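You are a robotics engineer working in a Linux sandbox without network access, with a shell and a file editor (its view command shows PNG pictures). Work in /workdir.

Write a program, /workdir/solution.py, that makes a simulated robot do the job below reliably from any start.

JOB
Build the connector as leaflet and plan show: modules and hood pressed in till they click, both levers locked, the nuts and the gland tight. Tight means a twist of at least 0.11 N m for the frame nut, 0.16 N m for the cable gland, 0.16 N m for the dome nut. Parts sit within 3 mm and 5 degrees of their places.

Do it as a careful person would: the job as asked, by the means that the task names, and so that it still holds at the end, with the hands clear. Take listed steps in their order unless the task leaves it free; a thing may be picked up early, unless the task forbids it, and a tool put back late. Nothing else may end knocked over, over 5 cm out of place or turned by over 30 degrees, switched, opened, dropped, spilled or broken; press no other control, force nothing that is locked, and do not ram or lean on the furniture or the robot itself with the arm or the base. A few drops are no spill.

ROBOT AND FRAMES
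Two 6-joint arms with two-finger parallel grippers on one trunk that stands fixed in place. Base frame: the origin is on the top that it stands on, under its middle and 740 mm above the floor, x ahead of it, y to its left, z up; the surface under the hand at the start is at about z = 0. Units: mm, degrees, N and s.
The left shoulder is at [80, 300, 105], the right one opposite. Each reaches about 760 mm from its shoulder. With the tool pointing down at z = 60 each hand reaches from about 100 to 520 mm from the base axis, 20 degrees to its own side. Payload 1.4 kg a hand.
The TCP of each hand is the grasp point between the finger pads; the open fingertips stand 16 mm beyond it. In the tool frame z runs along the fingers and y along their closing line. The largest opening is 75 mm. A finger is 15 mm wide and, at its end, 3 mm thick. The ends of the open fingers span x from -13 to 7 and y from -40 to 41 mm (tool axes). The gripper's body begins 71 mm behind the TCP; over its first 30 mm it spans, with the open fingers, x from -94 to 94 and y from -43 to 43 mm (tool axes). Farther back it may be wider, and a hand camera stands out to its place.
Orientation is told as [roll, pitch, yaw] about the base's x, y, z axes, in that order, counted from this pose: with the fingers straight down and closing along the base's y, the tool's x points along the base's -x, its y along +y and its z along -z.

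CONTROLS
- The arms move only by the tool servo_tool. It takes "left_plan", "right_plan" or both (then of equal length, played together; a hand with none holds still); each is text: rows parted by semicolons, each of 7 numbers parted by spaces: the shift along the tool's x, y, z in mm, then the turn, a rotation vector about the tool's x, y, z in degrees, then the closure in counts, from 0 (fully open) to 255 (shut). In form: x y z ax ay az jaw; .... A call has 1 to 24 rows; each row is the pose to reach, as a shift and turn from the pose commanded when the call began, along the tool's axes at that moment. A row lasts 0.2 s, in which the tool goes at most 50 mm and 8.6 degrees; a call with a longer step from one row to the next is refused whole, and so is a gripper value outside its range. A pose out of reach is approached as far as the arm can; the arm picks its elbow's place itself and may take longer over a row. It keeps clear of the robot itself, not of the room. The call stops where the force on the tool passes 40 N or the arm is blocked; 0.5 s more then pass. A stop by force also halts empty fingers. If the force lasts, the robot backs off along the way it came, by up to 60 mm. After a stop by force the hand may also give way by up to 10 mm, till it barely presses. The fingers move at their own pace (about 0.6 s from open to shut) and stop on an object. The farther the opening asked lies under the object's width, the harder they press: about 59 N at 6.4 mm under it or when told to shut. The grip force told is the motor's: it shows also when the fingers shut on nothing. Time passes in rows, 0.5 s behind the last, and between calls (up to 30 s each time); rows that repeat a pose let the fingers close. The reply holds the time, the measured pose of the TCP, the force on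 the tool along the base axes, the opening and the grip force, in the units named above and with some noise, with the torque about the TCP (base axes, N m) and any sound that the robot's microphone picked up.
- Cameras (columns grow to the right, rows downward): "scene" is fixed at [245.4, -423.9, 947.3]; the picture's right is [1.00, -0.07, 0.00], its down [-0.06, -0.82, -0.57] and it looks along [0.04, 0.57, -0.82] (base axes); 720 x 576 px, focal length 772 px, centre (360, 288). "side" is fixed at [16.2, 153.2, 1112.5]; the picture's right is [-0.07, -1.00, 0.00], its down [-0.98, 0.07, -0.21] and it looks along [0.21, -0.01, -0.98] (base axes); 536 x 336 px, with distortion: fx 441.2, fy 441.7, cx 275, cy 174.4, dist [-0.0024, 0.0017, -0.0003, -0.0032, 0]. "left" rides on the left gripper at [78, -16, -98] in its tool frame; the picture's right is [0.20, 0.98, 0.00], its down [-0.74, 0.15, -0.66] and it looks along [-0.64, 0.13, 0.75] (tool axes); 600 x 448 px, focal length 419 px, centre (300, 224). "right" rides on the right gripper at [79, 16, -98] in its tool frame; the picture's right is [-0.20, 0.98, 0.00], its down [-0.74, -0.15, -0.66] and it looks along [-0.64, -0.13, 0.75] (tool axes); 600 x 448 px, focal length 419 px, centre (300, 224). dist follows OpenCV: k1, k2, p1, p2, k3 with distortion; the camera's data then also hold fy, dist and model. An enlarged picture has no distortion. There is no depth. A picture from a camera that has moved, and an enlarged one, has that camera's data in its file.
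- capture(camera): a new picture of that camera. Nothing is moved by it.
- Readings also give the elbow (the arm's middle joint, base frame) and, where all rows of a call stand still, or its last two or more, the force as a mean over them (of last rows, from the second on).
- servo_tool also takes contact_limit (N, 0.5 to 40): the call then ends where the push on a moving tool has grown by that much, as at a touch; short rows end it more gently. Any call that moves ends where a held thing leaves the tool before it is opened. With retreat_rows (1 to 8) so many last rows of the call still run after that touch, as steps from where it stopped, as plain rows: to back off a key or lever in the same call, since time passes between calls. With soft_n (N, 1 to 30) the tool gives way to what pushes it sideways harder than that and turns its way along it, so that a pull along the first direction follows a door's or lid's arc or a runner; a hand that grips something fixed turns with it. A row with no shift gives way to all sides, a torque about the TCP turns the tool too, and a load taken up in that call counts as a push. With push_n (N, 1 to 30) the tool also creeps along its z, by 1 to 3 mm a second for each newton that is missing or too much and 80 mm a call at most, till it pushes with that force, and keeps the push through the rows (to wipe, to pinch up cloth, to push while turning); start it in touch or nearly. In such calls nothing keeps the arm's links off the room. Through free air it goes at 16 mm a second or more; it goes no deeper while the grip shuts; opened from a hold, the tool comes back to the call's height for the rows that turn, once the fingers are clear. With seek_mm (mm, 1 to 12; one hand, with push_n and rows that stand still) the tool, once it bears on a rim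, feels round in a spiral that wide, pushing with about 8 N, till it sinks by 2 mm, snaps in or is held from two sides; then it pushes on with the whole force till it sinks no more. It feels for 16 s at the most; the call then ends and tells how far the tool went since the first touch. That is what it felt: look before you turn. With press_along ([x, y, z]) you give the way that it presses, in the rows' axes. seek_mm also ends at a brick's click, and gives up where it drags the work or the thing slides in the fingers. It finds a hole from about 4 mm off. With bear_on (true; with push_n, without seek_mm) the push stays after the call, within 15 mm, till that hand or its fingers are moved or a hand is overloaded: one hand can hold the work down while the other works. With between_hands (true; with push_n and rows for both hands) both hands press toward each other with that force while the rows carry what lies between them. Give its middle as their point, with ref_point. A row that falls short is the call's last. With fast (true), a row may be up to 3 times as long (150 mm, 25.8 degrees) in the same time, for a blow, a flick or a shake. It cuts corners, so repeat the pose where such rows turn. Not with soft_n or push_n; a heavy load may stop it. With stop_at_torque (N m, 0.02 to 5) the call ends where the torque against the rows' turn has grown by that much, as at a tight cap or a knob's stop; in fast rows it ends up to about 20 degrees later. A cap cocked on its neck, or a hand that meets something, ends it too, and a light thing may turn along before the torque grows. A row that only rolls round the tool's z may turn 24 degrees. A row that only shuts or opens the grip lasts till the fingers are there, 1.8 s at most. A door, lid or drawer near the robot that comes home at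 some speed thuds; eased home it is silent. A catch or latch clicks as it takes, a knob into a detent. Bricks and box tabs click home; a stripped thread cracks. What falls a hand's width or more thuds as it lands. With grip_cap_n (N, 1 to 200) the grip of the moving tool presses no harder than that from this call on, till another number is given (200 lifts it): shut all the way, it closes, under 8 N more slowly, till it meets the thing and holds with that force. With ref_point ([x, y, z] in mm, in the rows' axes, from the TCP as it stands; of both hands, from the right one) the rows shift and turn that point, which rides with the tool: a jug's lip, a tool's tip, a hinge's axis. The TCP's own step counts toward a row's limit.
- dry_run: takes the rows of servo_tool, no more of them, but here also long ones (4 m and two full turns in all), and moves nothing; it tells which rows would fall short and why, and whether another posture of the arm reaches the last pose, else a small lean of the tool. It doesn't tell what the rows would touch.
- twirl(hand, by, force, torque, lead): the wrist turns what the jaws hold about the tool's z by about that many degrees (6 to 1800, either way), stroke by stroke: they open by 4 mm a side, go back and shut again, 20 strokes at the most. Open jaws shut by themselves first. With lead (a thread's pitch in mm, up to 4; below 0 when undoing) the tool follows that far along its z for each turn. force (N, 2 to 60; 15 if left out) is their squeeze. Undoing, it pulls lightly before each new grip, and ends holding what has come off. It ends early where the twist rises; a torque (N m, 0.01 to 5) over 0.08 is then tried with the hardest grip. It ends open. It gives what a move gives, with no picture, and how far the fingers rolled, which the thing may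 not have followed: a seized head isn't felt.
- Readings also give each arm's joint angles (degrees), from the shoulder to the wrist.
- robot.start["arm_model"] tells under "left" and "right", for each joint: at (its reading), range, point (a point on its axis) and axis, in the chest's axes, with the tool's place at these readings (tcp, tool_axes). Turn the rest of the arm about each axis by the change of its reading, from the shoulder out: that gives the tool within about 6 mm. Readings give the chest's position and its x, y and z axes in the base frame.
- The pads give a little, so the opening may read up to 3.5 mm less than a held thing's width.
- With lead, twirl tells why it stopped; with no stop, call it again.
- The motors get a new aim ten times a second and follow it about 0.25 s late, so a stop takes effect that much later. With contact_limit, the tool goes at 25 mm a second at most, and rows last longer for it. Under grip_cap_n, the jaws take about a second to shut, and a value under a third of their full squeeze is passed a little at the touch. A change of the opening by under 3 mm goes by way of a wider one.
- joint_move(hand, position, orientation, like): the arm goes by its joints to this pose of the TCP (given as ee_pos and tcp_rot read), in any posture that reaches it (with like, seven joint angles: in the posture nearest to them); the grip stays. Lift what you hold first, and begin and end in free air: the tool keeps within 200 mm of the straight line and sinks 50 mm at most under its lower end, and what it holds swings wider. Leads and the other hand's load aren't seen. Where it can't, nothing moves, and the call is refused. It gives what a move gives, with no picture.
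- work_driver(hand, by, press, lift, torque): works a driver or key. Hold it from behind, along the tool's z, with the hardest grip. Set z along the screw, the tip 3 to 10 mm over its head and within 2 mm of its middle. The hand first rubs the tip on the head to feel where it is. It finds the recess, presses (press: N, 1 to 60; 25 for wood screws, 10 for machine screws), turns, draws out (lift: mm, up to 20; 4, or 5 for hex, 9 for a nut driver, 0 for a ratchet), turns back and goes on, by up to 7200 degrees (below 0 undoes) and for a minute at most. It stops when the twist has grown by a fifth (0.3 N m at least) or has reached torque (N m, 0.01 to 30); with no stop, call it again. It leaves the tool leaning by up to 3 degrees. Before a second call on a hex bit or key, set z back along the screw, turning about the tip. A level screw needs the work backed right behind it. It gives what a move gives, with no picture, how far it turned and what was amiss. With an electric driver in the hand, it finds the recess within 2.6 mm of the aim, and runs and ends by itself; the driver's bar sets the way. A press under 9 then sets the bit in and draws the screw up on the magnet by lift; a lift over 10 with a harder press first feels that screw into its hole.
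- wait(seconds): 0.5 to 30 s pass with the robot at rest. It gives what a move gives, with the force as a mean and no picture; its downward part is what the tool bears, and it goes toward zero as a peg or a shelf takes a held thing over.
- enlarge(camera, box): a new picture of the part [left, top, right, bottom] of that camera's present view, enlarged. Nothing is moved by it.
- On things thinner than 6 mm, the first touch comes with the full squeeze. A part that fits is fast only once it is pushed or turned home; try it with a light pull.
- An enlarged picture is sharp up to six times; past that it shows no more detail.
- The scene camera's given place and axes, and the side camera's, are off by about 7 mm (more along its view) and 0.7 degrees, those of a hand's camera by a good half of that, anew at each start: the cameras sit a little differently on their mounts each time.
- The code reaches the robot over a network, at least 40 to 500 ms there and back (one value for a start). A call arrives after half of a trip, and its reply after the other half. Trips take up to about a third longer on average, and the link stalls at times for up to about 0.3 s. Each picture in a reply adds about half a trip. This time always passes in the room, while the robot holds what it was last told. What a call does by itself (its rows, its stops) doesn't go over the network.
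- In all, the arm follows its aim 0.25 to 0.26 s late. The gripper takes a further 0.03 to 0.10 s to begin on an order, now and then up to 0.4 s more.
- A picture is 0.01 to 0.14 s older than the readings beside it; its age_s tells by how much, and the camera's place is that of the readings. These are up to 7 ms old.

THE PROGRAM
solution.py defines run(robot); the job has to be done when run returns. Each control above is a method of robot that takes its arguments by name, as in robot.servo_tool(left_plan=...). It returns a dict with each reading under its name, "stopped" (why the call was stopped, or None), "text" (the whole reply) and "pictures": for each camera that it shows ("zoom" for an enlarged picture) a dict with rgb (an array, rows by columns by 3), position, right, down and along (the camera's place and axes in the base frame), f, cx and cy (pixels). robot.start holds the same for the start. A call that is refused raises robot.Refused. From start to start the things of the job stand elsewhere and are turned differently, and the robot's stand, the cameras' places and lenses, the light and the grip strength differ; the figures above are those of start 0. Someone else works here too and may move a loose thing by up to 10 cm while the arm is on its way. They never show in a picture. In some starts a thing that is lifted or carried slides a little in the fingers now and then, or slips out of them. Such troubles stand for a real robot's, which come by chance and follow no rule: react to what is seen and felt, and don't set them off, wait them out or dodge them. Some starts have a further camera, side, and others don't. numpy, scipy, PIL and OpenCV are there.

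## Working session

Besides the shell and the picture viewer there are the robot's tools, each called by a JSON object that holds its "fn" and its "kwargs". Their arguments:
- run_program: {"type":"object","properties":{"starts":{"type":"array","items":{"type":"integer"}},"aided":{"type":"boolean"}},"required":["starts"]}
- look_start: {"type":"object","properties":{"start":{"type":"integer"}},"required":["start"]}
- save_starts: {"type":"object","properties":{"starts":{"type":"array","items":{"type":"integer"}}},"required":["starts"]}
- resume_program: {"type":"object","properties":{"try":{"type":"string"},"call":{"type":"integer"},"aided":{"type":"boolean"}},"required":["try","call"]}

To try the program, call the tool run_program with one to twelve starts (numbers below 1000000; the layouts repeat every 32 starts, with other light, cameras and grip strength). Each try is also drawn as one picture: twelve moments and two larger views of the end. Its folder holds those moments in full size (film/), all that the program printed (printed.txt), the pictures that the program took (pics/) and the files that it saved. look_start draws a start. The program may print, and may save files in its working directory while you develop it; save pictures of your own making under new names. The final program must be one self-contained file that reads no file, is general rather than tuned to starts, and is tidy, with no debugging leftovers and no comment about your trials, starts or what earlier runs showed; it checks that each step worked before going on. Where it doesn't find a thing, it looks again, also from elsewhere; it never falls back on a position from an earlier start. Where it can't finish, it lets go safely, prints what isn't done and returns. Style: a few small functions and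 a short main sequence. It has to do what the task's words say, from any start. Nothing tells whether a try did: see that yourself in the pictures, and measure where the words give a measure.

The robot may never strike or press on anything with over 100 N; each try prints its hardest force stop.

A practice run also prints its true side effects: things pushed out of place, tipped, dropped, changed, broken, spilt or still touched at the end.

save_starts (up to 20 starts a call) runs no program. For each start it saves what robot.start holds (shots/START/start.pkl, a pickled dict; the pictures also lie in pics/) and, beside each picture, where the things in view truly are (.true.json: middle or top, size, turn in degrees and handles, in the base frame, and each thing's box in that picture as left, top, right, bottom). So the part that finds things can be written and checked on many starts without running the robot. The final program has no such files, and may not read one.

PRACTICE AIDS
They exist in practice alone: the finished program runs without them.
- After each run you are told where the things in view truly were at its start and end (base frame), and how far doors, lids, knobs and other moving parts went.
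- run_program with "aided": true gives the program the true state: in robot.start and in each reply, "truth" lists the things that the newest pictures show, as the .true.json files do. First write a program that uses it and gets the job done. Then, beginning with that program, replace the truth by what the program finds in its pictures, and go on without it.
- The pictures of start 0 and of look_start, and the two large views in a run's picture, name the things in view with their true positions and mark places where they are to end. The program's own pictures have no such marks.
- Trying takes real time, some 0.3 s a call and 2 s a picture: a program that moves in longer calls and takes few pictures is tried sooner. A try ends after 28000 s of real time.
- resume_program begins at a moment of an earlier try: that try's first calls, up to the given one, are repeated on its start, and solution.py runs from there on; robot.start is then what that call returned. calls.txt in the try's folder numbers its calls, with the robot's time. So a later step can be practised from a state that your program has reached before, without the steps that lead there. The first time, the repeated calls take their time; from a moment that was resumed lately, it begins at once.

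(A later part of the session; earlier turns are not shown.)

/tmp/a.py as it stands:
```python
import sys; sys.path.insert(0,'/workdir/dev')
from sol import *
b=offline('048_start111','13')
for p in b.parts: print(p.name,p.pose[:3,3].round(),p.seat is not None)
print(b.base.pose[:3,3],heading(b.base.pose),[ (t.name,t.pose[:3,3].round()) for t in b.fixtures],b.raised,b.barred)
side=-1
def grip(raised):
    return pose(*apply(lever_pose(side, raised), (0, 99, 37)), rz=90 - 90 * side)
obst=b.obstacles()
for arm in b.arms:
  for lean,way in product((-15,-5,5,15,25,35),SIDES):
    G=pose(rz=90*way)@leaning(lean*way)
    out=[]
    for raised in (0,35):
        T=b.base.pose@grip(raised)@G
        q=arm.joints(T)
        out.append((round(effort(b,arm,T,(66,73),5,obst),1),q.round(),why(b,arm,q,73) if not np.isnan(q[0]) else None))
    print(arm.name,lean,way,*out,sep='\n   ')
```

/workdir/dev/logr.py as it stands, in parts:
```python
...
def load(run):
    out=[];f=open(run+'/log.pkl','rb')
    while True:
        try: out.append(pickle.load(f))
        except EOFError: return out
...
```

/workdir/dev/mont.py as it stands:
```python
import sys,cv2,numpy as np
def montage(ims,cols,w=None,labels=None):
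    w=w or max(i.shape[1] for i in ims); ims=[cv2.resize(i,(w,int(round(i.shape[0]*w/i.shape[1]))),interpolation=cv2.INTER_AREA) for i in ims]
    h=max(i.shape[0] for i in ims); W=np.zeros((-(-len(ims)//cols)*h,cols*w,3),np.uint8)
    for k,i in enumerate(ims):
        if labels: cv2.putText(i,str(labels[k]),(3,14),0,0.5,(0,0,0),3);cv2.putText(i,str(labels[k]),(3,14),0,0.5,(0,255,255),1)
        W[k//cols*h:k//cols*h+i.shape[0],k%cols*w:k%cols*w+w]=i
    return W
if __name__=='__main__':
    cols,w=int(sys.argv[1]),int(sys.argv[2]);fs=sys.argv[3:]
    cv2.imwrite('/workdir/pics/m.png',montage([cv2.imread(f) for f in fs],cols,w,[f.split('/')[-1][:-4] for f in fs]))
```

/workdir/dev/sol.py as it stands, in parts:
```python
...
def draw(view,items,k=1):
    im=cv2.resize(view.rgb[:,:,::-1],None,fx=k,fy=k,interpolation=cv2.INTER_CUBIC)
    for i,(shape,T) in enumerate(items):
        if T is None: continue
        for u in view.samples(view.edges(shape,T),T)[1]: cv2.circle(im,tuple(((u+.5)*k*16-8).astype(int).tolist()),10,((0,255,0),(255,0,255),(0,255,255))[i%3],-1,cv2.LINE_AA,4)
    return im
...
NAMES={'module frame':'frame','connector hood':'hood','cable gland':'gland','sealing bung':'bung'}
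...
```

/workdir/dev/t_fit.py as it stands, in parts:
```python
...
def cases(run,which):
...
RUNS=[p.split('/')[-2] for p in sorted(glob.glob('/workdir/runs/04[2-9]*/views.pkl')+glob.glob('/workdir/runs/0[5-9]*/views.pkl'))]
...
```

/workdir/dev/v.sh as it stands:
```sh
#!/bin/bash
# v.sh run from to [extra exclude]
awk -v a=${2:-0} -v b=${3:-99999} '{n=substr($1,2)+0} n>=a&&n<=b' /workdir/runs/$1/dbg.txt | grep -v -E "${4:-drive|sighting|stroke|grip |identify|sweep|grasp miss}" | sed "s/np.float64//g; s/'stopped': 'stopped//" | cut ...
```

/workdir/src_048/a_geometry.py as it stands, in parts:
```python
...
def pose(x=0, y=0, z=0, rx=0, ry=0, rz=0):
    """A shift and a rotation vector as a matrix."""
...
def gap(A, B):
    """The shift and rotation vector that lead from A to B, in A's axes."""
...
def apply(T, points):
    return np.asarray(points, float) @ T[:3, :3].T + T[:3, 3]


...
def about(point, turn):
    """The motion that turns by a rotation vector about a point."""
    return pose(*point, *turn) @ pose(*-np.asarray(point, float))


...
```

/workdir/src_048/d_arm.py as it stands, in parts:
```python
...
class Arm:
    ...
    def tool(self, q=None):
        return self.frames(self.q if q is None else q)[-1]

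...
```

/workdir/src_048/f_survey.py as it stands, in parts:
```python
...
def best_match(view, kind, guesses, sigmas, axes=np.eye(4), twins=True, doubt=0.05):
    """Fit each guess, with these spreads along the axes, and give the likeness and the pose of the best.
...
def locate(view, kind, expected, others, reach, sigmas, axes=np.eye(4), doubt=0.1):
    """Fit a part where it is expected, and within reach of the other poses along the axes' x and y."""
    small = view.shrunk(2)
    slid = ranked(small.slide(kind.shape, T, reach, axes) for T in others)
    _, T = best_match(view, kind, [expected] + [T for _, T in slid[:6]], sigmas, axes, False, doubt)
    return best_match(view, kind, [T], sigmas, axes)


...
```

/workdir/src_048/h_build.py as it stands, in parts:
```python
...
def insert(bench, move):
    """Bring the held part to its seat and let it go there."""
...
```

```bash
cd /workdir; python3 /tmp/a.py | sed 's/np.float64//g; s/array//g' | tr '\n' ' ' | sed 's/right/\nright/g; s/left/\nleft/g; s/  */ /g' | grep ^right | cut -c1-330; dev/v.sh 048_start111 0 1100 "drive|sighting|stroke|grip |sweep|end |work|lower|grasp miss|permits|load|gripped|part |seated|pressed|identify" | tail -50
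```

```text
right -15 1 (inf, ([ 1., 19., 101., 51., 102., 45.]), ([((-23.5), 'hood', -3), ((3.7), 'air module', -3), ((3.7), 'air module', -3)], 503, 212, 37)) ((2.5), ([ 1., 16., 97., 58., 102., 46.]), ([((6.5), 'base', -278), ((8.4), 'hood', -3), ((24.2), 'power module', -134)], 498, 205, 30)) 
right -15 -1 (inf, ([ 12., 10., 117., 45., 104., -124.]), ([((-27.4), 'hood', -29), ((-5.2), 'signal module', -29), ((-5.2), 'signal module', -29)], 477, 180, -6)) (inf, ([ 13., 7., 113., 53., 104., -123.]), ([((-0.5), 'hood', -30), ((6.5), 'base', -280), ((18.7), 'frame', -242)], 464, 172, -5)) 
right -5 1 (inf, ([-3., 25., 91., 60., 95., 42.]), ([((-6.4), 'hood', -3), ((6.5), 'base', -280), ((18.9), 'frame nut', -10)], 519, 200, 28)) ((2.5), ([-2., 23., 88., 67., 95., 43.]), ([((6.5), 'base', -280), ((11.4), 'hood', -278), ((26.7), 'frame', -282)], 508, 192, 21)) 
right -5 -1 (inf, ([ 8., 13., 109., 55., 95., -127.]), ([((-15.5), 'hood', -29), ((6.5), 'base', -274), ((11.7), 'air module', -30)], 492, 180, -9)) (inf, ([ 9., 11., 105., 62., 95., -126.]), ([((6.5), 'base', -282), ((11.4), 'hood', -276), ((18.7), 'frame', -232)], 481, 172, -8)) 
right 5 1 ((2.7), ([-6., 33., 82., 70., 88., 39.]), ([((6.5), 'base', -274), ((7.5), 'hood', -3), ((20.2), 'frame nut', -9)], 527, 181, 18)) (inf, ([-5., 31., 78., 76., 88., 40.]), ([((6.5), 'base', -276), ((11.4), 'hood', -272), ((26.7), 'frame', -276)], 515, 171, 12)) 
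right 5 -1 (inf, ([ 4., 19., 101., 65., 87., -131.]), ([((-1.2), 'hood', -29), ((6.5), 'base', -282), ((19.5), 'frame', -202)], 507, 178, -13)) (inf, ([ 5., 16., 97., 71., 87., -130.]), ([((6.5), 'base', -274), ((11.4), 'hood', -276), ((18.9), 'frame', -212)], 499, 168, -12)) 
right 15 1 (inf, ([-8., 42., 71., 81., 82., 36.]), ([((6.5), 'base', -278), ((17.2), 'hood', -252), ((27.0), 'frame', -252)], 537, 156, 7)) (inf, ([-7., 39., 67., 86., 82., 37.]), ([((6.5), 'base', -278), ((11.4), 'hood', -278), ((26.7), 'frame', -282)], 527, 146, 2)) 
right 15 -1 (inf, ([ 0., 25., 91., 75., 81., -136.]), ([((4.8), 'hood', -17), ((6.5), 'base', -282), ((19.6), 'frame', -202)], 515, 171, -18)) (inf, ([ 1., 23., 87., 81., 81., -135.]), ([((6.5), 'base', -282), ((11.4), 'hood', -276), ((18.9), 'frame', -212)], 513, 159, -17)) 
right 25 1 (inf, ([-10., 51., 59., 92., 77., 33.]), ([((6.5), 'base', -282), ((18.4), 'hood', -252), ((25.4), 'holder', -212)], 546, 131, -4)) (inf, ([-9., 49., 56., 97., 77., 33.]), ([((6.5), 'base', -272), ((11.4), 'hood', -272), ((26.7), 'frame', -274)], 542, 124, -9)) 
right 25 -1 (inf, ([ -3., 33., 81., 86., 75., -141.]), ([((6.5), 'base', -276), ((7.8), 'hood', -22), ((22.2), 'frame', -178)], 523, 158, -23)) (inf, ([ -3., 31., 77., 92., 75., -140.]), ([((6.5), 'base', -280), ((11.4), 'hood', -276), ((22.6), 'power module', -190)], 521, 143, -22)) 
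right 35 1 (inf, ([-12., 62., 44., 105., 73., 29.]), ([((6.5), 'base', -276), ((19.5), 'hood', -260), ((21.8), 'holder', -212)], 555, 111, -17)) (inf, ([-11., 60., 42., 110., 73., 29.]), ([((6.5), 'base', -282), ((11.4), 'hood', -280), ((26.7), 'frame', -282)], 553, 108, -22)) 
right 35 -1 (inf, ([ -6., 42., 70., 98., 70., -146.]), ([((6.5), 'base', -272), ((11.9), 'hood', -258), ((26.8), 'frame', -264)], 533, 136, -28)) (inf, ([ -5., 39., 66., 104., 70., -146.]), ([((6.5), 'base', -282), ((11.4), 'hood', -282), ((26.7), 'frame', -282)], 530, 119, -28)) 
#136 move frame nut True frame nut right (16, 26) 0.21 0.00 [305.8 -183.9 75.0]
#163 seek 4.40 [2.25 0.89 4.40 1.20 0.17 -0.71] [0.00 -1.10 -0.10]
#166 arc right 26
#263 screwed 6.19 True
#268 CHECKPOINT 02 clock 472.20 cpu 54.29
#271 move frame nut True frame nut right (16, 26) 9.16 9.00 [396.4 -273.2 75.0]
#302 arc right 26
#394 screwed 6.17 True
#399 CHECKPOINT 03 clock 744.70 cpu 66.18
#399 arc right 26
#412 screwed 0.00 True
#417 CHECKPOINT 04 clock 769.80 cpu 67.67
#417 arc right 26
#430 screwed 0.03 True
#435 CHECKPOINT 05 clock 796.30 cpu 69.15
#437 move power module True power module right (30.6, 40.6) 8.24 9.00 [381.3 -258.4 71.0]
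#479 CHECKPOINT 06 clock 848.90 cpu 73.11
#483 move air module False air module right (30.6, 40.6) 18.48 18.00 [256.4 -345.9 0.00]
#507 move air module True air module right (30.6, 40.6) 9.00 9.00 [369.2 -246.5 71.0]
#544 CHECKPOINT 07 clock 923.20 cpu 80.04
#546 move signal module False bung right (12.8, 22.8) 26.80 27.00 [147.7 35.2 0.00]
#568 move signal module False signal module right (14, 24) 54.93 54.00 [502.1 -588.1 0.00]
#594 move signal module False signal module right (14, 24) 27.00 27.00 [115.2 130.4 0.00]
#621 move signal module True signal module right (30.6, 40.6) 0.00 0.00 [357.1 -234.5 71.0]
#659 CHECKPOINT 08 clock 1067.50 cpu 91.38
#662 move signal module False signal module right (35.8, 45.8) 0.27 0.00 [269.1 -333.2 7.05]
#685 move signal module False signal module right (30.6, 40.6) 36.00 54.00 [115.2 130.4 0.00]
#709 move signal module True signal module right (30.6, 40.6) 9.00 9.00 [345.0 -222.6 71.0]
#751 CHECKPOINT 09 clock 1187.60 cpu 102.41
#753 move air module False air module right (30.6, 40.6) 35.96 36.00 [115.2 130.4 0.00]
#768 TROUBLE the air module has shifted in the fingers
#772 TROUBLE the air module cannot be got at
#777 move air module False air module right (14, 24) 26.99 27.00 [167.8 183.8 0.00]
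#803 move air module False air module right (14, 24) 18.00 18.00 [116.4 -39.3 0.00]
#824 move air module True air module right (30.6, 40.6) 18.00 18.00 [332.9 -210.7 71.0]
#866 CHECKPOINT 10 clock 1339.80 cpu 115.06
#870 move power module True power module right (30.6, 40.6) 8.73 9.00 [320.8 -198.7 71.0]
#909 CHECKPOINT 11 clock 1386.60 cpu 119.76
#911 move hood True hood right (50.2, 60.2) 8.72 9.00 [351.1 -228.6 59.5]
#944 CHECKPOINT 12 clock 1427.00 cpu 123.13
#966 lifted 62 [-3.90 -1.20 -11.9] click
#971 lever 1 [0.07 0.07 0.08 0.08 0.08 0.08 0.10 0.12 0.15 0.18 0.19 0.27 0.35 0.54 0.47]
#971 CHECKPOINT 13 clock 1462.00 cpu 124.96
#971 TROUBLE the fingers cannot get at a lever
#971 TROUBLE the fingers cannot get at a lever
#971 TROUBLE the fingers cannot get at a lever
#971 TROUBLE the fingers cannot get at a lever
#971 TROUBLE the fingers cannot get at a lever
#971 TROUBLE the fingers cannot get at a lever
#971 TROUBLE the fingers cannot get at a lever
```

```bash
cd /workdir; cat dev/t_plan.py; dev/v.sh 048_start104 0 1300 "drive|sighting|stroke|grip |sweep|end |work|permits|identify" | grep -B22 -A3 TROUBLE | cut -c1-140
```

```text
import sys;sys.path.insert(0,'/workdir/dev')
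from sol import *
import sol
TRUTH=pickle.load(open('/workdir/truth_all.pkl','rb'))
DEV['out']=open('/dev/null','w')
def world(s,k=0):
    R=type('R',(),dict(start=pickle.load(open(f'/workdir/shots/{s}/start.pkl','rb'))))
    b=Bench(R);B=true_base(s);b.base=Thing('base',base_shape(),B);b.holder=Thing('holder',HOLDER,B@pose(-20,-255,rz=90))
    b.fixtures+=[b.base,b.holder,Thing('walls',WALLS,B)]
    for a in b.arms: a.table=1;a.q=PARKED
    for t in TRUTH[s]:
        n=NAMES.get(t['name'],t['name'])
        if n in KINDS:
            K=KINDS[n];T=pose(*t['centre'][:2],max(0,t['foot_top_z'][0]),rz=t['yaw']-90*(n in('frame','hood')))
            if t['tilt']>40: T=T@pose(rz=180*((T[:3,0]@B[:3,0]*((T[:3,3]-B[:3,3])@B[:3,0])<0)+k))@K.laid(pose(ry=t['tilt']))
            b.parts.append(Part(K,T))
        if n in('leaflet','module plan'): b.fixtures.append(Thing(n,LEAFLET if n=='leaflet' else PLAN,pose(*t['centre'][:2],rz=t['yaw']+90)@pose(-t['size'][1]/2)))
    return b
def desc(m):
    a=m.part.pose@m.grasp;c=m.goal@m.grasp
    return '%s%d/%d%s'%(m.arm.name[0],round(np.degrees(np.arccos(min(1,-a[2,2])))),round(np.degrees(np.arccos(min(1,-c[2,2])))),('' if m.jaws[0]==m.part.kind.grips[0][0] else 'w%d'%m.jaws[0])+'s'*(m.jaws[1]-m.jaws[0]<7))
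def sim(s,k=0):
    b=world(s,k);out=[];t0=time.process_time();seen=set()
    for label,f,*a in steps(b):
        if label in seen: continue
        seen.add(label)
        if f is lock:
            side=a[0];ob=b.obstacles()
            gs=[pose(rz=90 * way) @ leaning(lean * way) for lean, way in product((5, 15, 25, 35), SIDES)]
            c=min(sum(effort(b,arm,b.base.pose@pose(*apply(lever_pose(side,r),(0,99,37)),rz=90-90*side)@G,(66,73),5,ob) for r in(0,35)) for arm in b.arms for G in gs)
            out.append('L%.0f'%c);b.raised[side]=35;b.base.shape=base_shape(b.raised[1],b.raised[-1]);continue
        name,seat=a;o=name[0]+name[-1]+':'
        for _ in range(6):
            parts=[p for p in b.parts if p.name==name and p.seat is None]
            if not parts: break
            part=max(parts,key=lambda part: part.pose[2, 2] - norm(part.pose[:3, 3] - b.base.pose[:3, 3]) / 999)
            try: m,last=next_move(b,part,seat,_<3)
            except Trouble: o+='FAIL';break
            o+=('[%s]'%m.part.name if m.part is not part else '')+desc(m)+'>'*(not last);m.part.pose=m.goal;b.busy=m.arm
            if last: break
        else: o+='LOOP'
        if not parts: b.parts.append(part:=Part(KINDS[name]))
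        part.seat=seat;part.pose=b.base.pose@seat
        if name in THREADS:
            try: A,arc=widest_arc(b,part,*THREADS[name][1:]);o+='_%s%d'%(A.name[0],len(arc))+('*%d'%np.degrees(np.arccos(-arc[0][2,2])) if arc[0][2,2]>-.999 else '')
            except Trouble: o+='NOARC'
        out.append(o.replace('l0/0','l').replace('r0/0','r'))
    print(s,k,' '.join(o for o in out if '>' in o or 'FAIL' in o or 'inf' in o or 'NO' in o or 's' in o[3:] or '/5' in o or '/4' in o or '/36' in o),'%.0fs'%(time.process_time()-t0),flush=True)
if __name__=='__main__':
    for s in eval(sys.argv[1]): sim(*s) if isinstance(s,tuple) else sim(s)
#604 load signal module 0.61 [0.48 0.02 -0.02 0.34 0.31 -0.03] 30.00
#609 lower 33.00 35.08 [0.49 0.44 35.1 0.04 0.05 0.08] [1.70 -0.10 -0.10]
#610 lower 27.00 27.80 [-0.42 0.15 27.8 -0.04 -0.05 0.01] [1.00 0.40 1.10]
#611 lower 21.00 21.03 [0.27 -0.94 21.0 -0.19 -0.14 -0.12] [-1.10 -0.40 0.00]
#612 lower 15.00 18.80 [1.65 -1.08 18.8 -0.46 -0.72 0.10] [0.50 1.10 1.30]
#613 lower 9.00 16.85 [3.83 -0.79 16.8 -0.42 -1.32 0.19] [-1.10 -1.00 6.10]
#616 seek 22.11 [7.14 0.83 22.1 -10.0 -12.6 4.80] [-4.10 -2.10 -1.60]
#618 load signal module 0.60 [0.13 0.03 -0.05 -0.17 0.01 0.09] 30.00
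#622 load signal module 0.60 [-0.04 0.02 0.00 0.34 0.14 -0.09] 30.00
#628 lower 33.00 34.39 [0.50 0.04 34.4 -0.36 -0.09 0.29] [3.00 1.90 1.00]
#629 lower 27.00 26.27 [-1.18 -0.74 26.3 0.08 -0.13 -0.20] [-2.50 -0.80 -1.00]
#630 lower 21.00 22.05 [2.00 -1.85 22.1 -0.23 -0.41 -0.06] [1.20 0.20 0.80]
#631 lower 15.00 20.06 [2.33 -2.60 20.1 -0.62 -0.68 -0.09] [3.40 2.30 3.40]
#634 seek 20.95 [9.23 -6.26 20.9 -4.34 -11.3 2.89] [3.00 0.90 2.10]
#636 load signal module 0.58 [-0.12 0.04 0.04 -0.00 0.13 0.06] 30.00
#639 load signal module 0.66 [0.28 -0.01 -0.03 0.15 0.09 0.04] 30.00
#643 lower 33.00 34.61 [-0.20 0.14 34.6 -0.29 0.09 0.10] [-0.40 -0.60 -0.40]
#644 lower 27.00 27.91 [0.29 -0.46 27.9 -0.00 -0.03 -0.03] [-0.30 0.50 0.30]
#645 lower 21.00 21.50 [-0.02 0.37 21.5 -0.01 -0.13 0.08] [1.00 1.10 1.20]
#646 lower 15.00 18.71 [1.44 -1.83 18.7 -0.49 -0.69 0.19] [0.70 1.20 1.80]
#647 lower 9.00 17.02 [3.06 -1.29 17.0 -0.74 -1.38 0.10] [1.50 -0.60 3.80]
#650 seek 20.84 [7.18 -1.29 20.8 -8.09 -12.4 5.15] [-0.50 -0.40 0.40]
#651 TROUBLE the signal module does not go in
#657 move signal module True signal module right (30.6, 40.6) 17.48 18.00 [293.9 -22.5 71.0]
#660 part signal module 0.73 [0.80 -1.83 -0.49 -0.01 -0.05 -0.32]
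#669 grasp miss [0.32 -0.00 0.85 -0.03 -0.05 0.02] [0.00 -0.10 -0.80]
#670 gripped 30.10 30.60 [0.27 -0.20 0.54 -0.03 -0.25 0.01] [-1.10 0.10 0.30]
#673 load signal module 0.63 [0.36 -0.02 0.01 -0.10 -0.21 0.31] 30.10
#675 load signal module 0.62 [0.62 -0.17 -0.46 -0.07 0.24 0.28] 30.10
#679 lower 33.00 33.94 [0.43 -0.13 33.9 0.19 -0.08 0.06] [1.80 2.70 1.10]
#680 lower 27.00 26.56 [0.62 0.59 26.6 -0.19 -0.07 0.13] [4.10 3.10 1.50]
#681 lower 21.00 22.23 [-0.76 0.01 22.2 -0.08 0.13 -0.04] [-2.20 -1.40 -0.60]
#682 lower 15.00 16.92 [0.25 -1.93 16.9 -0.38 -0.16 -0.12] [2.90 2.30 3.00]
#683 lower 9.00 12.42 [0.87 -1.02 12.4 -0.38 -0.26 -0.02] [2.00 0.80 3.30]
#686 seated signal module 0.62 [0.36 -0.02 12.1 -0.10 -0.35 -0.30] 0.65
#689 seated signal module 0.63 [-0.31 0.24 12.5 0.09 -0.18 0.22] 0.64
#694 pressed [-0.14 -0.31 1.82 -0.34 -0.07 0.07] [-0.10 0.10 16.8] snap
#696 CHECKPOINT 08 clock 1400.20 cpu 104.93
#698 move signal module True signal module right (30.6, 40.6) 8.07 18.00 [294.1 -5.54 71.0]
#701 part signal module 0.41 [-10.4 1.77 -5.64 0.79 -0.34 0.59]
#703 move signal module True signal module right (30.6, 40.6) 7.78 18.00 [294.1 -5.54 71.0]
#706 part signal module 0.42 [0.95 0.40 -0.55 0.40 -1.48 -0.11]
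#712 grasp miss [-0.03 0.07 0.29 0.09 0.39 -0.14] [0.50 0.90 0.70]
#713 gripped 29.90 30.60 [0.12 -0.12 0.09 0.09 0.39 -0.14] [1.50 1.10 0.80]
#716 load signal module 0.60 [15.8 -0.54 4.03 -0.80 -23.3 -0.35] 29.90
#716 TROUBLE the signal module has shifted in the fingers
#723 move signal module True signal module left (30.6, 40.6) 18.44 18.00 [294.1 -5.54 71.0]
#726 part signal module 0.73 [2.48 3.90 -0.37 0.34 -1.98 1.17]
#738 grasp miss [0.24 -0.51 -0.83 -0.04 0.32 0.24] [-0.20 2.10 -1.00]
--
#882 load hood 0.36 [-0.11 -1.18 -1.83 0.59 0.02 -0.02] 50.70
#884 load hood 0.38 [-0.11 0.13 0.04 0.03 0.12 0.01] 50.70
#895 lower 34.00 33.33 [-0.66 1.54 33.3 0.41 0.11 0.07] [0.20 -0.70 -2.30]
#896 lower 27.00 27.20 [-1.17 0.43 27.2 0.11 0.19 0.13] [0.50 -0.70 -2.40]
#897 lower 20.00 19.19 [-0.56 -1.13 19.2 -0.17 -0.02 -0.22] [-2.60 2.90 -4.30]
#898 lower 13.00 14.94 [1.03 -0.24 14.9 0.02 -0.02 -0.01] [-0.30 -0.30 -2.90]
#899 lower 6.00 6.64 [-0.30 -0.09 6.64 0.01 0.09 0.05] [1.10 -0.70 -1.90]
#900 lower -1.00 0.78 [-0.24 -0.82 0.78 -0.19 0.08 0.04] [2.10 -2.10 0.60]
#903 seated hood 0.65 [0.44 1.14 -0.07 -0.04 0.01 0.20] 0.45
#906 seated hood 0.41 [-0.38 0.07 -0.67 0.08 -0.12 0.35] 0.26
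#909 pressed [1.98 -1.40 0.78 0.30 1.27 0.12] [0.40 0.00 18.7] snap
#911 CHECKPOINT 12 clock 1721.30 cpu 124.61
#929 lifted 56 [-3.60 0.50 -10.3] click
#934 lever 1 [0.14 0.08 0.16 0.10 0.12 0.13 0.12 0.17 0.12 0.12 0.12 0.18 0.18 0.46 0.33]
#934 CHECKPOINT 13 clock 1753.70 cpu 126.06
#955 lifted 56 [-4.90 -3.80 -11.5] click
#960 lever -1 [0.16 0.14 0.21 0.21 0.16 0.14 0.20 0.15 0.14 0.15 0.15 0.21 0.24 0.30 0.48]
#960 CHECKPOINT 14 clock 1795.80 cpu 128.07
#963 move gland True gland left (27, 37) 26.41 27.00 [294.0 -14.0 119.5]
#966 part gland 0.57 [-2.56 -3.12 -1.10 -0.72 -0.14 -0.69]
#975 grasp miss [-0.07 0.81 1.49 -0.27 0.04 0.22] [0.80 -0.10 0.40]
#976 gripped 30.80 27 [-0.14 -0.09 1.51 -0.13 -0.17 0.15] [0.80 -1.60 -0.50]
#978 TROUBLE the gland was missed
#985 move gland True gland right (27, 37) 18.73 18.00 [294.0 -14.0 119.5]
#988 part gland 0.81 [0.51 -1.13 1.22 -0.35 -0.57 -0.73]
#996 grasp miss [0.59 0.68 1.14 -0.03 0.14 0.00] [2.10 1.40 0.20]
```

```bash
cd /workdir; dev/v.sh 048_start104 560 612 "drive|sighting|stroke|grip |sweep|end |permits|identify"; ls runs/048_start104/s06[0-5]*; python3 dev/mont.py 3 600 runs/048_start104/s060[1-4]_work.jpg runs/048_start104/s0618_work.jpg runs/048_start104/s0639_load.jpg runs/048_start104/s0675_work.jpg runs/048_start104/s0686_seated.jpg
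```

```text
#560 load air module 0.86 [2.19 -0.33 -0.79 -0.31 -0.72 0.39] 29.90
#560 work 0.55 [-0.61 -0.76 -0.83 -0.03 -0.11 -0.33]
#562 load air module 0.83 [-1.13 0.29 -0.66 0.64 3.27 0.48] 29.90
#562 work 0.53 [-0.65 -0.50 -1.50 -0.02 -0.10 -0.24]
#568 lower 33.00 34.29 [-0.17 1.40 34.3 0.30 -0.26 -0.34] [1.50 0.70 1.00]
#569 lower 27.00 27.18 [-0.32 0.48 27.2 0.00 -0.04 -0.00] [1.90 1.00 2.00]
#570 lower 21.00 21.59 [0.44 -0.22 21.6 -0.09 -0.04 -0.02] [0.00 0.30 1.00]
#571 lower 15.00 16.56 [0.97 -0.58 16.6 -0.11 -0.34 -0.01] [0.80 0.60 1.80]
#572 lower 9.00 11.14 [1.23 -0.14 11.1 -0.01 -0.34 0.11] [1.70 2.50 4.50]
#575 work 0.50 [-0.28 0.77 -1.21 -0.01 -0.24 -0.07]
#575 seated air module 0.67 [-0.31 0.25 11.3 -0.24 -0.59 -0.78] 0.73
#578 work 0.51 [-0.69 0.57 -1.32 -0.00 -0.12 -0.29]
#578 seated air module 0.75 [-0.52 0.27 11.3 0.23 -0.73 -0.37] 0.87
#583 pressed [-0.04 1.32 0.99 -0.19 -0.44 0.05] [-0.40 -0.70 16.8] snap
#585 CHECKPOINT 07 clock 1201.90 cpu 97.03
#587 move signal module True signal module right (30.6, 40.6) 18.03 18.00 [293.9 -22.5 71.0]
#590 part signal module 0.58 [0.40 -1.75 -2.00 -0.43 0.96 -0.04]
#596 grasp miss [-0.15 -0.42 0.33 -0.12 -0.31 0.05] [-0.40 -2.90 0.50]
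#597 gripped 30.00 30.60 [0.67 0.13 1.67 -0.37 0.38 -0.02] [-0.70 -1.20 0.00]
#600 load signal module 0.61 [-3.86 -0.11 3.84 -0.43 24.3 0.45] 30.00
#600 work 0.63 [-1.98 0.93 -0.64 -0.04 -0.12 -0.23]
#604 load signal module 0.61 [0.48 0.02 -0.02 0.34 0.31 -0.03] 30.00
#604 work 0.51 [0.15 0.94 -0.20 -0.05 -0.02 -0.21]
#609 lower 33.00 35.08 [0.49 0.44 35.1 0.04 0.05 0.08] [1.70 -0.10 -0.10]
#610 lower 27.00 27.80 [-0.42 0.15 27.8 -0.04 -0.05 0.01] [1.00 0.40 1.10]
#611 lower 21.00 21.03 [0.27 -0.94 21.0 -0.19 -0.14 -0.12] [-1.10 -0.40 0.00]
#612 lower 15.00 18.80 [1.65 -1.08 18.8 -0.46 -0.72 0.10] [0.50 1.10 1.30]
runs/048_start104/s0600_load.jpg
runs/048_start104/s0600_work.jpg
runs/048_start104/s0604_load.jpg
runs/048_start104/s0604_work.jpg
runs/048_start104/s0618_load.jpg
runs/048_start104/s0618_work.jpg
runs/048_start104/s0622_load.jpg
runs/048_start104/s0622_work.jpg
runs/048_start104/s0636_load.jpg
runs/048_start104/s0636_work.jpg
runs/048_start104/s0639_load.jpg
runs/048_start104/s0639_work.jpg
```

View /workdir/pics/m.png

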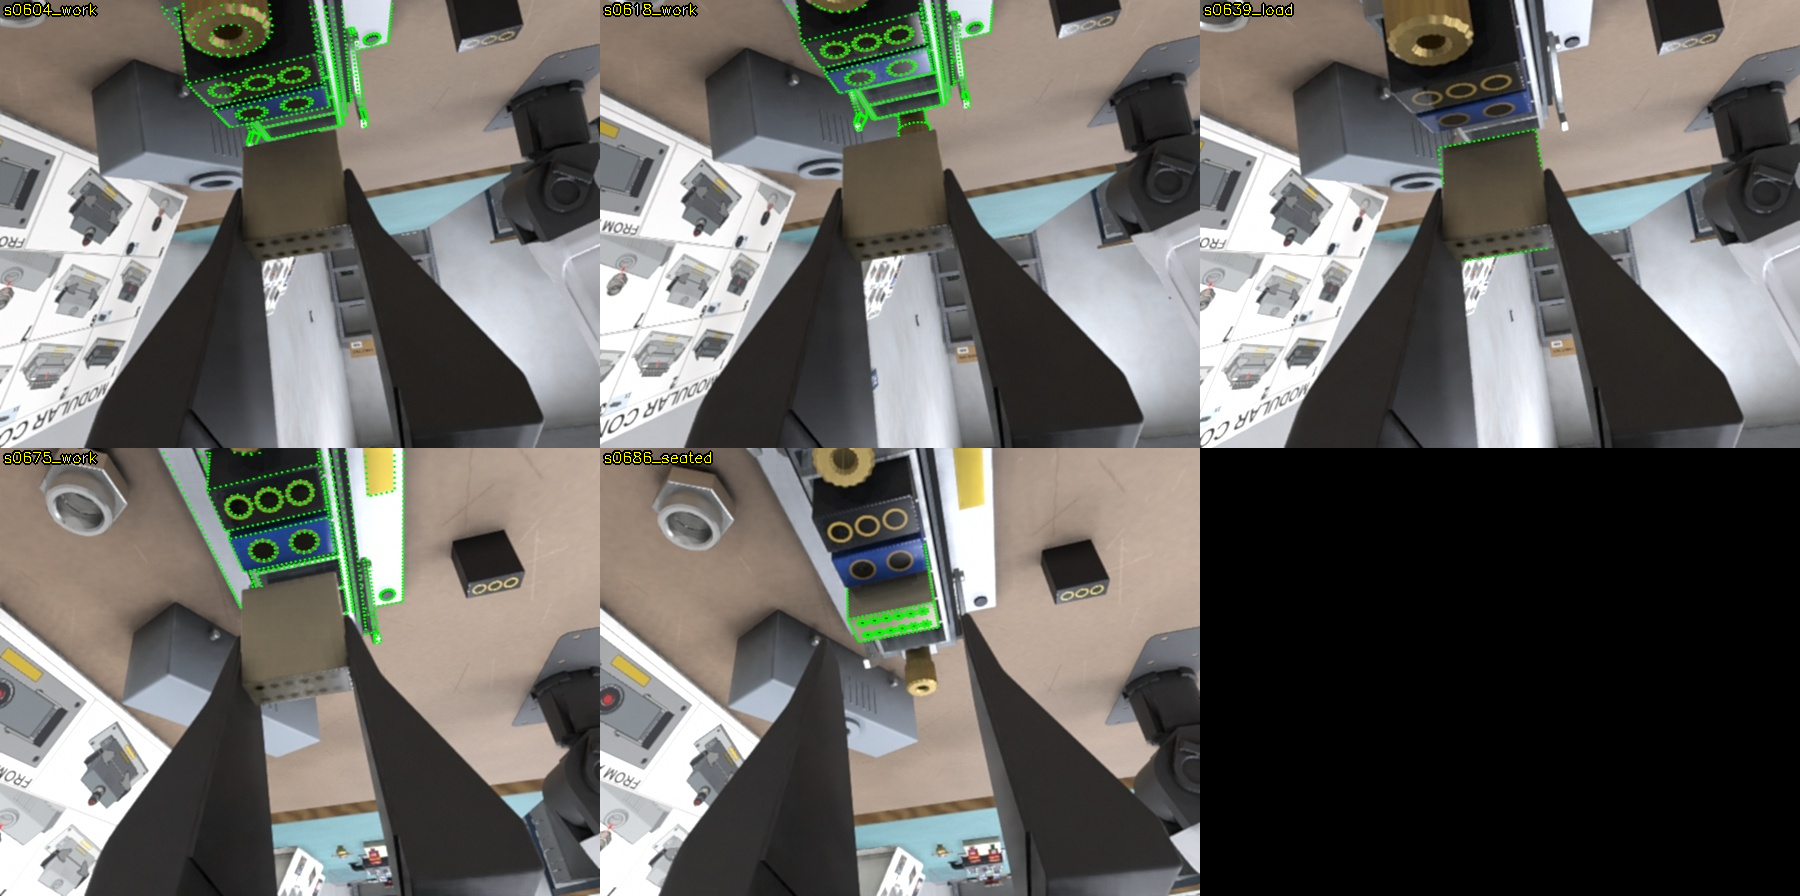

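```bash
cd /workdir; cat dev/t_fit.py; cat dev/logr.py | head -50; grep -h " load " runs/048_*/dbg.txt | awk '{ s=$0; gsub(/[\[\]]/," ",s); n=split(s,a," "); if (a[n-2]>6||a[n-2]<-6||a[n-3]>6||a[n-3]<-6) print $0}'
```

```text
"""part/load views: old result against a candidate algorithm, also from disturbed guesses"""
import sys,re,glob;sys.path.insert(0,'/workdir/dev')
from sol import *
from multiprocessing import Pool
cv2.setNumThreads(1);DEV['out']=open('/dev/null','w')
def cases(run,which):
    try: txt=open(f'/workdir/runs/{run}/dbg.txt').read();b=offline(run,'00')
    except Exception: return
    L={(int(m[1]),m[2]):(m[3],float(m[4]),np.array(m[5].split(),float)) for m in re.finditer(r'#(\d+) (part|load|seated) ([a-z ]+?) (\d\S+) \[(.*?)\]',txt)}
    for d in saved_views(run):
        if d['name']!=which or (d['n'],d['name']) not in L: continue
        k,s,g=L[d['n'],d['name']];K=KINDS[k];v=as_view(d);v.arm=[a for a in b.arms if a.name==d['hand']][0];T=d['poses'][0]
        v.arm.opening=d['opening']
        v.hiders=Shape().plus(finger_shape(round(d['opening']+1)),v.tool) if which=='load' else Shape().plus(b.base.shape,b.base.pose)
        yield d['n'],K,v,T@inv(pose(*g)),T,s,b
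def old_part(v,K,P): return best_match(v,K,[P,v.slide(K.shape,P,9)[1]],(5,5,2,1.5,1.5,6))
def old_load(v,K,P):
    held=inv(v.tool)@P
    for slides,tilts in (((0,-2,3,6,9),(0,-6,6)),(range(-3,19,4),range(-32,33,8))):
        guesses=[pose(z=-slide)@v.tool@about((0,0,8),(0,tilt,0))@held for slide,tilt in [(0,0),*product(slides,tilts)]]
        score,T=best_match(v,K,guesses,(2,.5,1.5,1,3,1),v.tool)
        if score>.45: break
    return score,T
def err(K,A,B):
    c=np.array([(0,0,0),(0,0,2*K.middle[2])]) if K.period!=180 else K.corners
    return norm(apply(A,c)-apply(B,c),axis=1).max()
RUNS=[p.split('/')[-2] for p in sorted(glob.glob('/workdir/runs/04[2-9]*/views.pkl')+glob.glob('/workdir/runs/0[5-9]*/views.pkl'))]
def bench_run(args):
    run,which,step=args;algs=ALGS;out=[];rng=np.random.default_rng(0)
    for i,(n,K,v,P,T,s,b) in enumerate(cases(run,which)):
        if i%step and s>.62 or s<.1: continue
        if which=='part': D=pose(*rng.normal(0,(5,5,3.5)))@P@about(K.middle,rng.normal(0,(1,1,2)))
        else: D=v.tool@pose(rng.normal(0,3),0,rng.normal(0,3))@about((0,0,8),(0,rng.normal(0,5),0))@inv(v.tool)@P
        R=[]
        for a in algs:
            t=time.process_time();R.append((a(v,K,P),a(v,K,D),(time.process_time()-t)/2))
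        best=max([r[j] for r in R for j in(0,1)],key=lambda r:r[0])
        out.append((run,n,K.name,best[0],[[(r[j][0],err(K,r[j][1],best[1])) for j in(0,1)] for r in R],[r[2] for r in R]))
    return out
def report(which,algs,step=3,runs=RUNS,quiet=False):
    global ALGS;ALGS=algs
    R=sum(Pool(2).map(bench_run,[(r,which,step) for r in runs],1),[]);A=np.array([r[4] for r in R]);print(len(R))
    for k,a in enumerate(algs):
        print(a.__name__,'cpu %.2f'%np.mean([r[5][k] for r in R]),*[('plain','disturbed')[j]+' >1.5: %d >3: %d >6: %d median %.2f'%(*[(A[:,k,j,1]>x).sum() for x in(1.5,3,6)],np.median(A[:,k,j,1])) for j in(0,1)])
    for r in R:
        if not quiet and (np.array(r[4])[-1,:,1].max()>3 or r[4][0][0][1]>3): print(*r[:3],'%.2f'%r[3],np.array(r[4]).ravel())
import pickle,sys,atexit,time,numpy as np
np.set_printoptions(precision=2,suppress=True,linewidth=200)
class Log:
    """wraps the robot, logs every call to log.pkl"""
    def __init__(s,robot):
        s.r=robot;s.start=robot.start;s.Refused=robot.Refused;s.n=0;s.f=open('log.pkl','wb');s.tag='';s.put('start',{},robot.start)
    def put(s,name,kw,r):
        d={k:v for k,v in r.items() if k!='pictures'}
        d['pictures']={c:{k:v for k,v in p.items() if k!='rgb'} for c,p in r.get('pictures',{}).items()}
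        pickle.dump((s.n,name,kw,d,s.tag),s.f);s.f.flush();s.last=r;s.clock=r.get('clock',s.__dict__.get('clock',0))
    def __getattr__(s,name):
        def call(**kw):
            s.n+=1
            r=getattr(s.r,name)(**kw);s.put(name,kw,r);return r
        return call
def load(run):
    out=[];f=open(run+'/log.pkl','rb')
    while True:
        try: out.append(pickle.load(f))
        except EOFError: return out
def views(run):
    import cv2,glob
    out=[];last=None
    for n,name,kw,d,tag in load(run):
        if 'left_ee_pos' in d: last=d
        if name=='start': continue
        for c,p in d['pictures'].items():
            out.append(dict(p,n=n,cam=kw.get('camera'),zoom=c=='zoom',file=f'{run}/pics/{n:03d}_{c}.png',read=last,tag=tag,truth=d.get('truth')))
    fs=sorted([f for f in glob.glob(run+'/pics/*.png') if not f.split('/')[-1].startswith('000_')],key=lambda f:int(f.split('/')[-1].split('_')[0]))
    for v,f in zip(out,fs): v['file']=f
    return out
def rgb(v):
    import cv2
    if 'rgb' not in v: v['rgb']=cv2.imread(v['file'])[:,:,::-1].copy()
    return v
#600 load signal module 0.61 [-3.86 -0.11 3.84 -0.43 24.3 0.45] 30.00
#716 load signal module 0.60 [15.8 -0.54 4.03 -0.80 -23.3 -0.35] 29.90
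#768 load air module 1.04 [-0.63 -0.05 -3.03 -0.23 29.5 -0.01] 29.90
#918 load air module 1.11 [6.76 -0.00 0.31 -0.22 -8.35 1.17] 30.10
```

```bash
cd /workdir; cat > /tmp/a.py <<'E'
import sys;sys.path.insert(0,'/workdir/dev')
from t_fit import *
import logr
for run,ns in (('048_start104',(600,604,673,716)),('048_start111',(768,)),('048_start127',(918,))):
    L=logr.load('/workdir/runs/'+run)
    for n,K,v,P,T,s,b in cases(run,'load'):
        if n in ns:
            tr=[(t['name'],np.round(t['centre']),t['tilt']) for t in L[n][3].get('truth',[]) if t['name']==K.name and t['centre'][2]>30]
            print(run,n,'prior tilt %.1f fit tilt %.1f'%(np.degrees(np.arccos(P[2,2].clip(-1,1))),np.degrees(np.arccos(T[2,2].clip(-1,1)))),s,tr)
            sig=(2, 2, 0.6, 1, 1, 3);ax=v.tool@pose(rx=90)
            s0,T0=best_match(v,K,[P],sig,ax,False);print('   from prior',s0,gap(P,T0))
            cv2.imwrite(f'/workdir/pics/x{n}.jpg',draw(v,[(K.shape,T),(K.shape,T0)],2)[150:650,300:900])
E
python3 /tmp/a.py; python3 dev/mont.py 3 600 pics/x600.jpg pics/x604.jpg pics/x673.jpg pics/x716.jpg pics/x768.jpg pics/x918.jpg
```

```text
048_start104 600 prior tilt 0.2 fit tilt 24.4 0.61 [('signal module', array([288., -18., 139.]), 1)]
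   from prior 0.2112548524948994 [ 0.06  0.03 -0.04 -0.18  0.91  0.14]
048_start104 604 prior tilt 0.5 fit tilt 0.0 0.61 [('signal module', array([282., -20., 118.]), 26)]
   from prior 0.6130643452679753 [ 0.39  0.01 -0.    0.14  0.14  0.01]
048_start104 673 prior tilt 0.4 fit tilt 0.3 0.63 [('signal module', array([282., -19., 136.]), 1)]
   from prior 0.629231231755603 [ 0.31 -0.02  0.04 -0.08 -0.17  0.2 ]
048_start104 716 prior tilt 0.6 fit tilt 22.7 0.6 [('signal module', array([283., -18.,  78.]), 0), ('signal module', array([285.,   7., 140.]), 23)]
   from prior 0.25684687651715354 [ 0.43  0.1   0.25 -0.14  0.15  0.06]
048_start111 768 prior tilt 0.4 fit tilt 29.1 1.04 [('air module', array([115., 128.,  58.]), 1), ('air module', array([ 366., -249.,   78.]), 0)]
   from prior 0.8021421089162255 [ 1.48 -0.02 -0.26 -0.06  0.44  0.13]
048_start127 918 prior tilt 90.4 fit tilt 82.0 1.11 [('air module', array([283., 116.,  78.]), 0), ('air module', array([134.,  45.,  48.]), 81)]
   from prior 0.6643159181647186 [ 1.77 -0.14 -0.61  0.17  0.99  0.3 ]
```

View /workdir/pics/m.png

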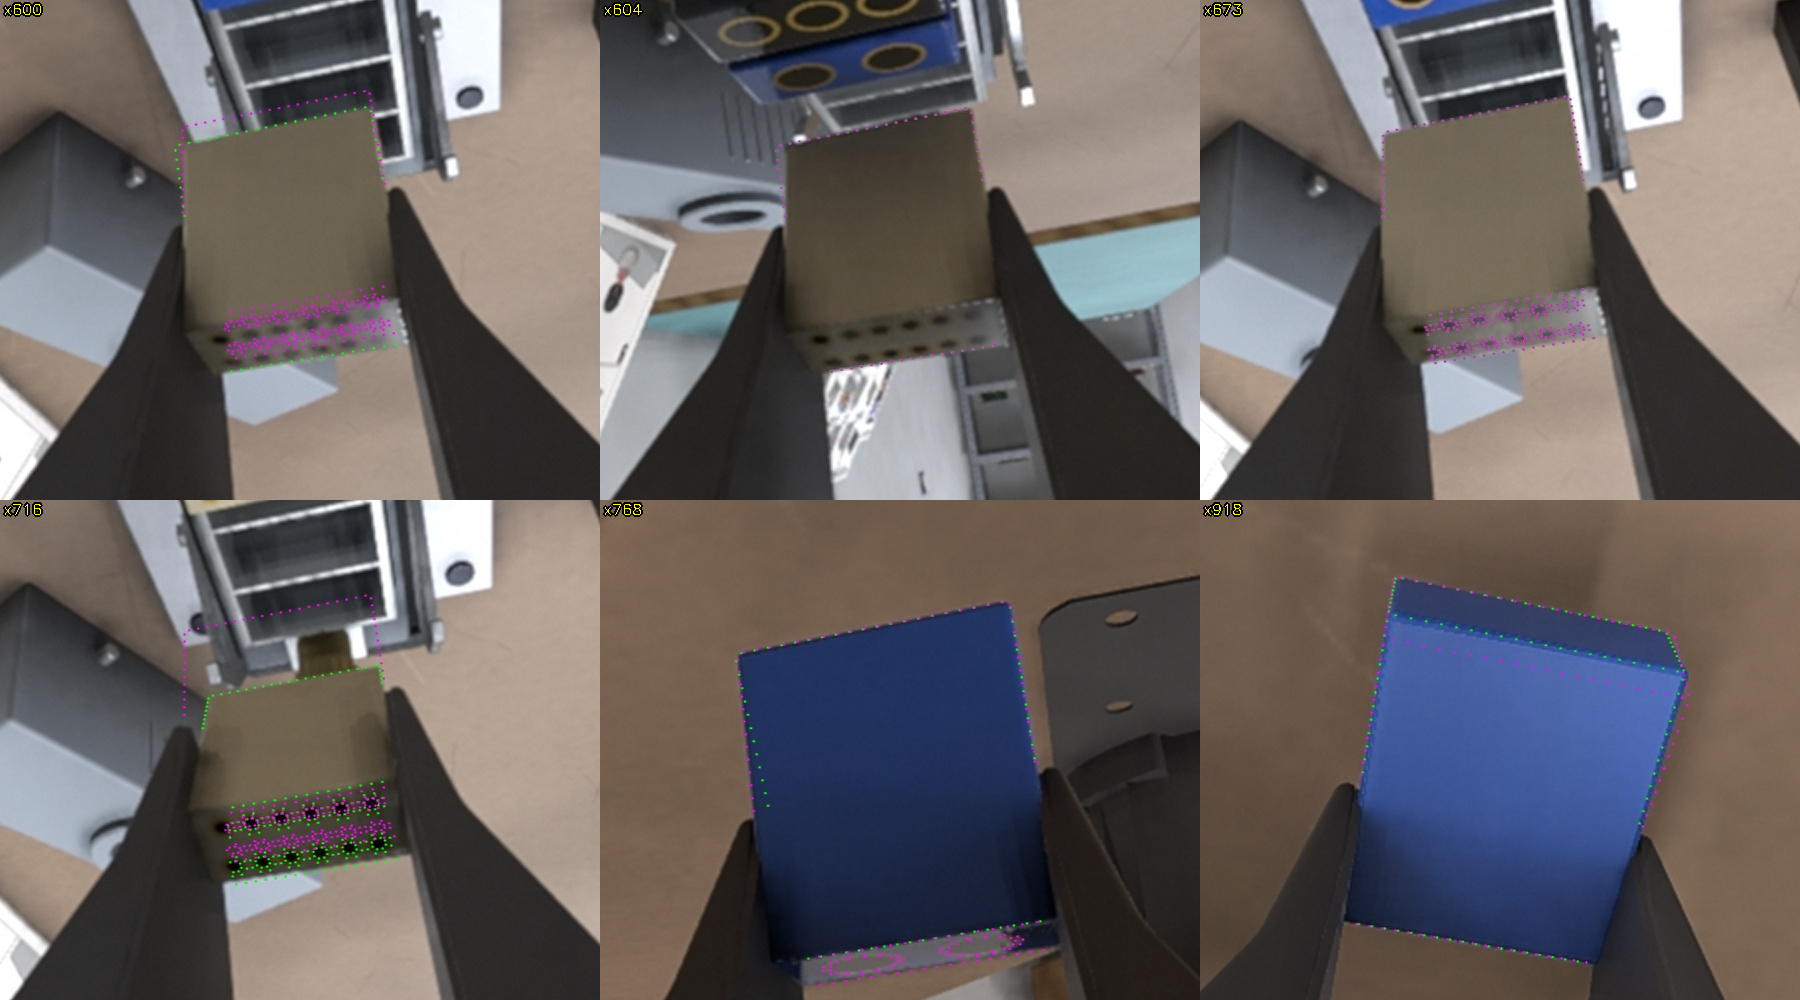

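```bash
cd /workdir; cat > dev/t_load.py <<'E'
import sys;sys.path.insert(0,'/workdir/dev')
from t_fit import *
import logr
def tilt(T): return np.degrees(np.arccos(T[2,2].clip(-1,1)))
def fam(v,K,P,tilts,reach,piv=3):
    held=inv(v.tool)@P
    swung=[v.tool@pose(z=3)@about((0,0,piv),(0,t,0))@held for t in tilts]
    return locate(v,K,P,swung,reach,(2,2,.6,1,1,3),v.tool@pose(rx=90),doubt=.1)
def one(run):
    out=[];rng=np.random.default_rng(0)
    try: L=logr.load('/workdir/runs/'+run)
    except Exception: return out
    seen=-99
    for n,K,v,P,T,s,b in cases(run,'load'):
        first=n-seen>8;seen=n
        if not first or s<.1: continue
        tr=[t for t in L[n][3].get('truth',[]) if NAMES.get(t['name'],t['name'])==K.name and norm(np.array(t['centre'])-apply(T,K.middle))<32]
        if not tr: continue
        tr=min(tr,key=lambda t:norm(np.array(t['centre'])-apply(T,K.middle)))
        R=[fam(v,K,P,range(-8,9,4),11),fam(v,K,P,[t for t in range(-36,37,4) if abs(t)>8],8)]
        D=v.tool@about((0,0,3),(0,rng.choice((-1,1))*rng.uniform(12,28),0))@pose(rng.normal(0,1.5),0,rng.normal(0,2))@inv(v.tool)@P
        R+=[fam(v,K,D,range(-8,9,4),11),fam(v,K,D,[t for t in range(-36,37,4) if abs(t)>8],8)]
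        out.append((run,n,K.name,tr['tilt'],tilt(P),[(r[0],tilt(r[1]),*gap(v.tool@inv(v.tool)@P@inv(P)@v.tool,r[1]@inv(P)@v.tool)[[0,2,4]]) for r in R]))
    return out
if __name__=='__main__':
    R=sum(Pool(2).map(one,RUNS,1),[]);pickle.dump(R,open('/tmp/load.pkl','wb'));print(len(R))
E
time python3 dev/t_load.py; cat > /tmp/b.py <<'E'
import pickle,numpy as np
np.set_printoptions(precision=2,suppress=True,linewidth=200)
R=pickle.load(open('/tmp/load.pkl','rb'))
for ratio in (1,1.15,1.3,1.5,1.8):
    e=[[abs((r[5][k+1] if r[5][k+1][0]>ratio*r[5][k][0] else r[5][k])[1]-r[3]) for k in(0,2)] for r in R];e=np.array(e)
    print(ratio,'plain >4: %d >8: %d   disturbed >4: %d >8: %d'%((e[:,0]>4).sum(),(e[:,0]>8).sum(),(e[:,1]>4).sum(),(e[:,1]>8).sum()))
for r in R:
    a=np.array(r[5])
    if abs(a[0,1]-r[3])>4 or a[1,0]>a[0,0] and abs(a[1,1]-r[3])>4: print(*r[:4],'%.0f'%r[4],a[:2].ravel())
E
python3 /tmp/b.py
```

```text
366
1 plain >4: 14 >8: 9   disturbed >4: 24 >8: 19
1.15 plain >4: 11 >8: 7   disturbed >4: 34 >8: 24
1.3 plain >4: 10 >8: 6   disturbed >4: 56 >8: 31
1.5 plain >4: 10 >8: 6   disturbed >4: 87 >8: 52
1.8 plain >4: 11 >8: 7   disturbed >4: 147 >8: 91
042_start0 694 air module 2 1 [ 0.71  2.94 -2.39  1.88  2.48  0.8  20.66 -5.55  0.3  20.23]
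042_start12 140 frame 17 0 [ 0.3   5.57 40.19  0.4   5.91  0.51 17.41 13.27 -5.72 17.79]
042_start29 138 frame 35 2 [  0.34   9.45  38.57   3.17  -8.29   0.67  34.76   5.6    5.04 -33.68]
042_start29 157 frame 12 1 [  0.34   2.28   4.39  -7.6    1.85   0.32  23.41   1.55  -5.31 -23.79]
042_start3 262 frame 19 0 [  0.33   9.88 -10.26   1.94 -10.08   0.68  18.48 -12.55  -5.23 -18.67]
043_start40 1371 air module 0 0 [ 0.86  4.32 -2.29  1.74  4.34  0.82  4.06 -1.91  1.25  4.13]
043_start44 608 air module 178 0 [ 1.18  4.75  2.3  -0.97 -4.89  1.1   1.21  0.66  0.44 -0.62]
045_start79 551 signal module 1 0 [ 0.68  8.28  1.92 -7.12 -8.18  0.66 14.7  -1.25 -0.62 14.79]
045_start79 571 signal module 1 0 [ 0.29  4.46  0.48 -5.33  4.64  0.38 34.46  1.35 -6.13 34.65]
045_start79 592 signal module 32 1 [ 0.52  3.92  1.57  0.13 -4.38  0.52 33.75 -5.4   0.38 33.22]
045_start84 558 signal module 0 1 [ 0.44  6.97  1.21 -1.07 -6.65  0.39 23.59 -7.38  8.36 23.87]
048_start104 499 power module 1 0 [ 0.8   0.61 -1.51  2.44  0.34  0.87 27.83 -9.11  9.67 27.61]
048_start104 600 signal module 1 0 [ 0.59  1.58 -1.33 -1.97 -1.58  0.69 15.93 -8.38  0.99 15.86]
048_start104 618 signal module 25 1 [  0.6    1.03  -0.07   0.13   0.01   0.69  25.1    8.27   1.86 -26.09]
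048_start104 636 signal module 25 1 [  0.58   1.07   0.    -0.09   0.12   0.72  25.42   8.47   1.74 -26.29]
048_start104 673 signal module 1 0 [ 0.63  0.32 -0.23  0.07 -0.21  0.66 21.35 -6.43  0.31 21.31]
048_start104 716 signal module 23 1 [  0.43   8.78  -3.71   0.46  -9.35   0.59  19.19  -2.98   0.99 -19.76]
048_start111 586 signal module 2 0 [ 0.76  8.57  5.07 -7.83 -8.28  0.68  9.84  1.69 -1.41 10.11]
048_start111 702 signal module 3 0 [ 0.88  0.37 -1.63  0.82  0.33  0.92 10.18 -3.83  2.01 10.19]
048_start111 768 air module 1 0 [  0.8    0.04  -1.32   1.26   0.48   1.04  29.72 -10.36  13.77  30.16]
real	2m53.953s
user	4m34.461s
sys	0m13.939s
```

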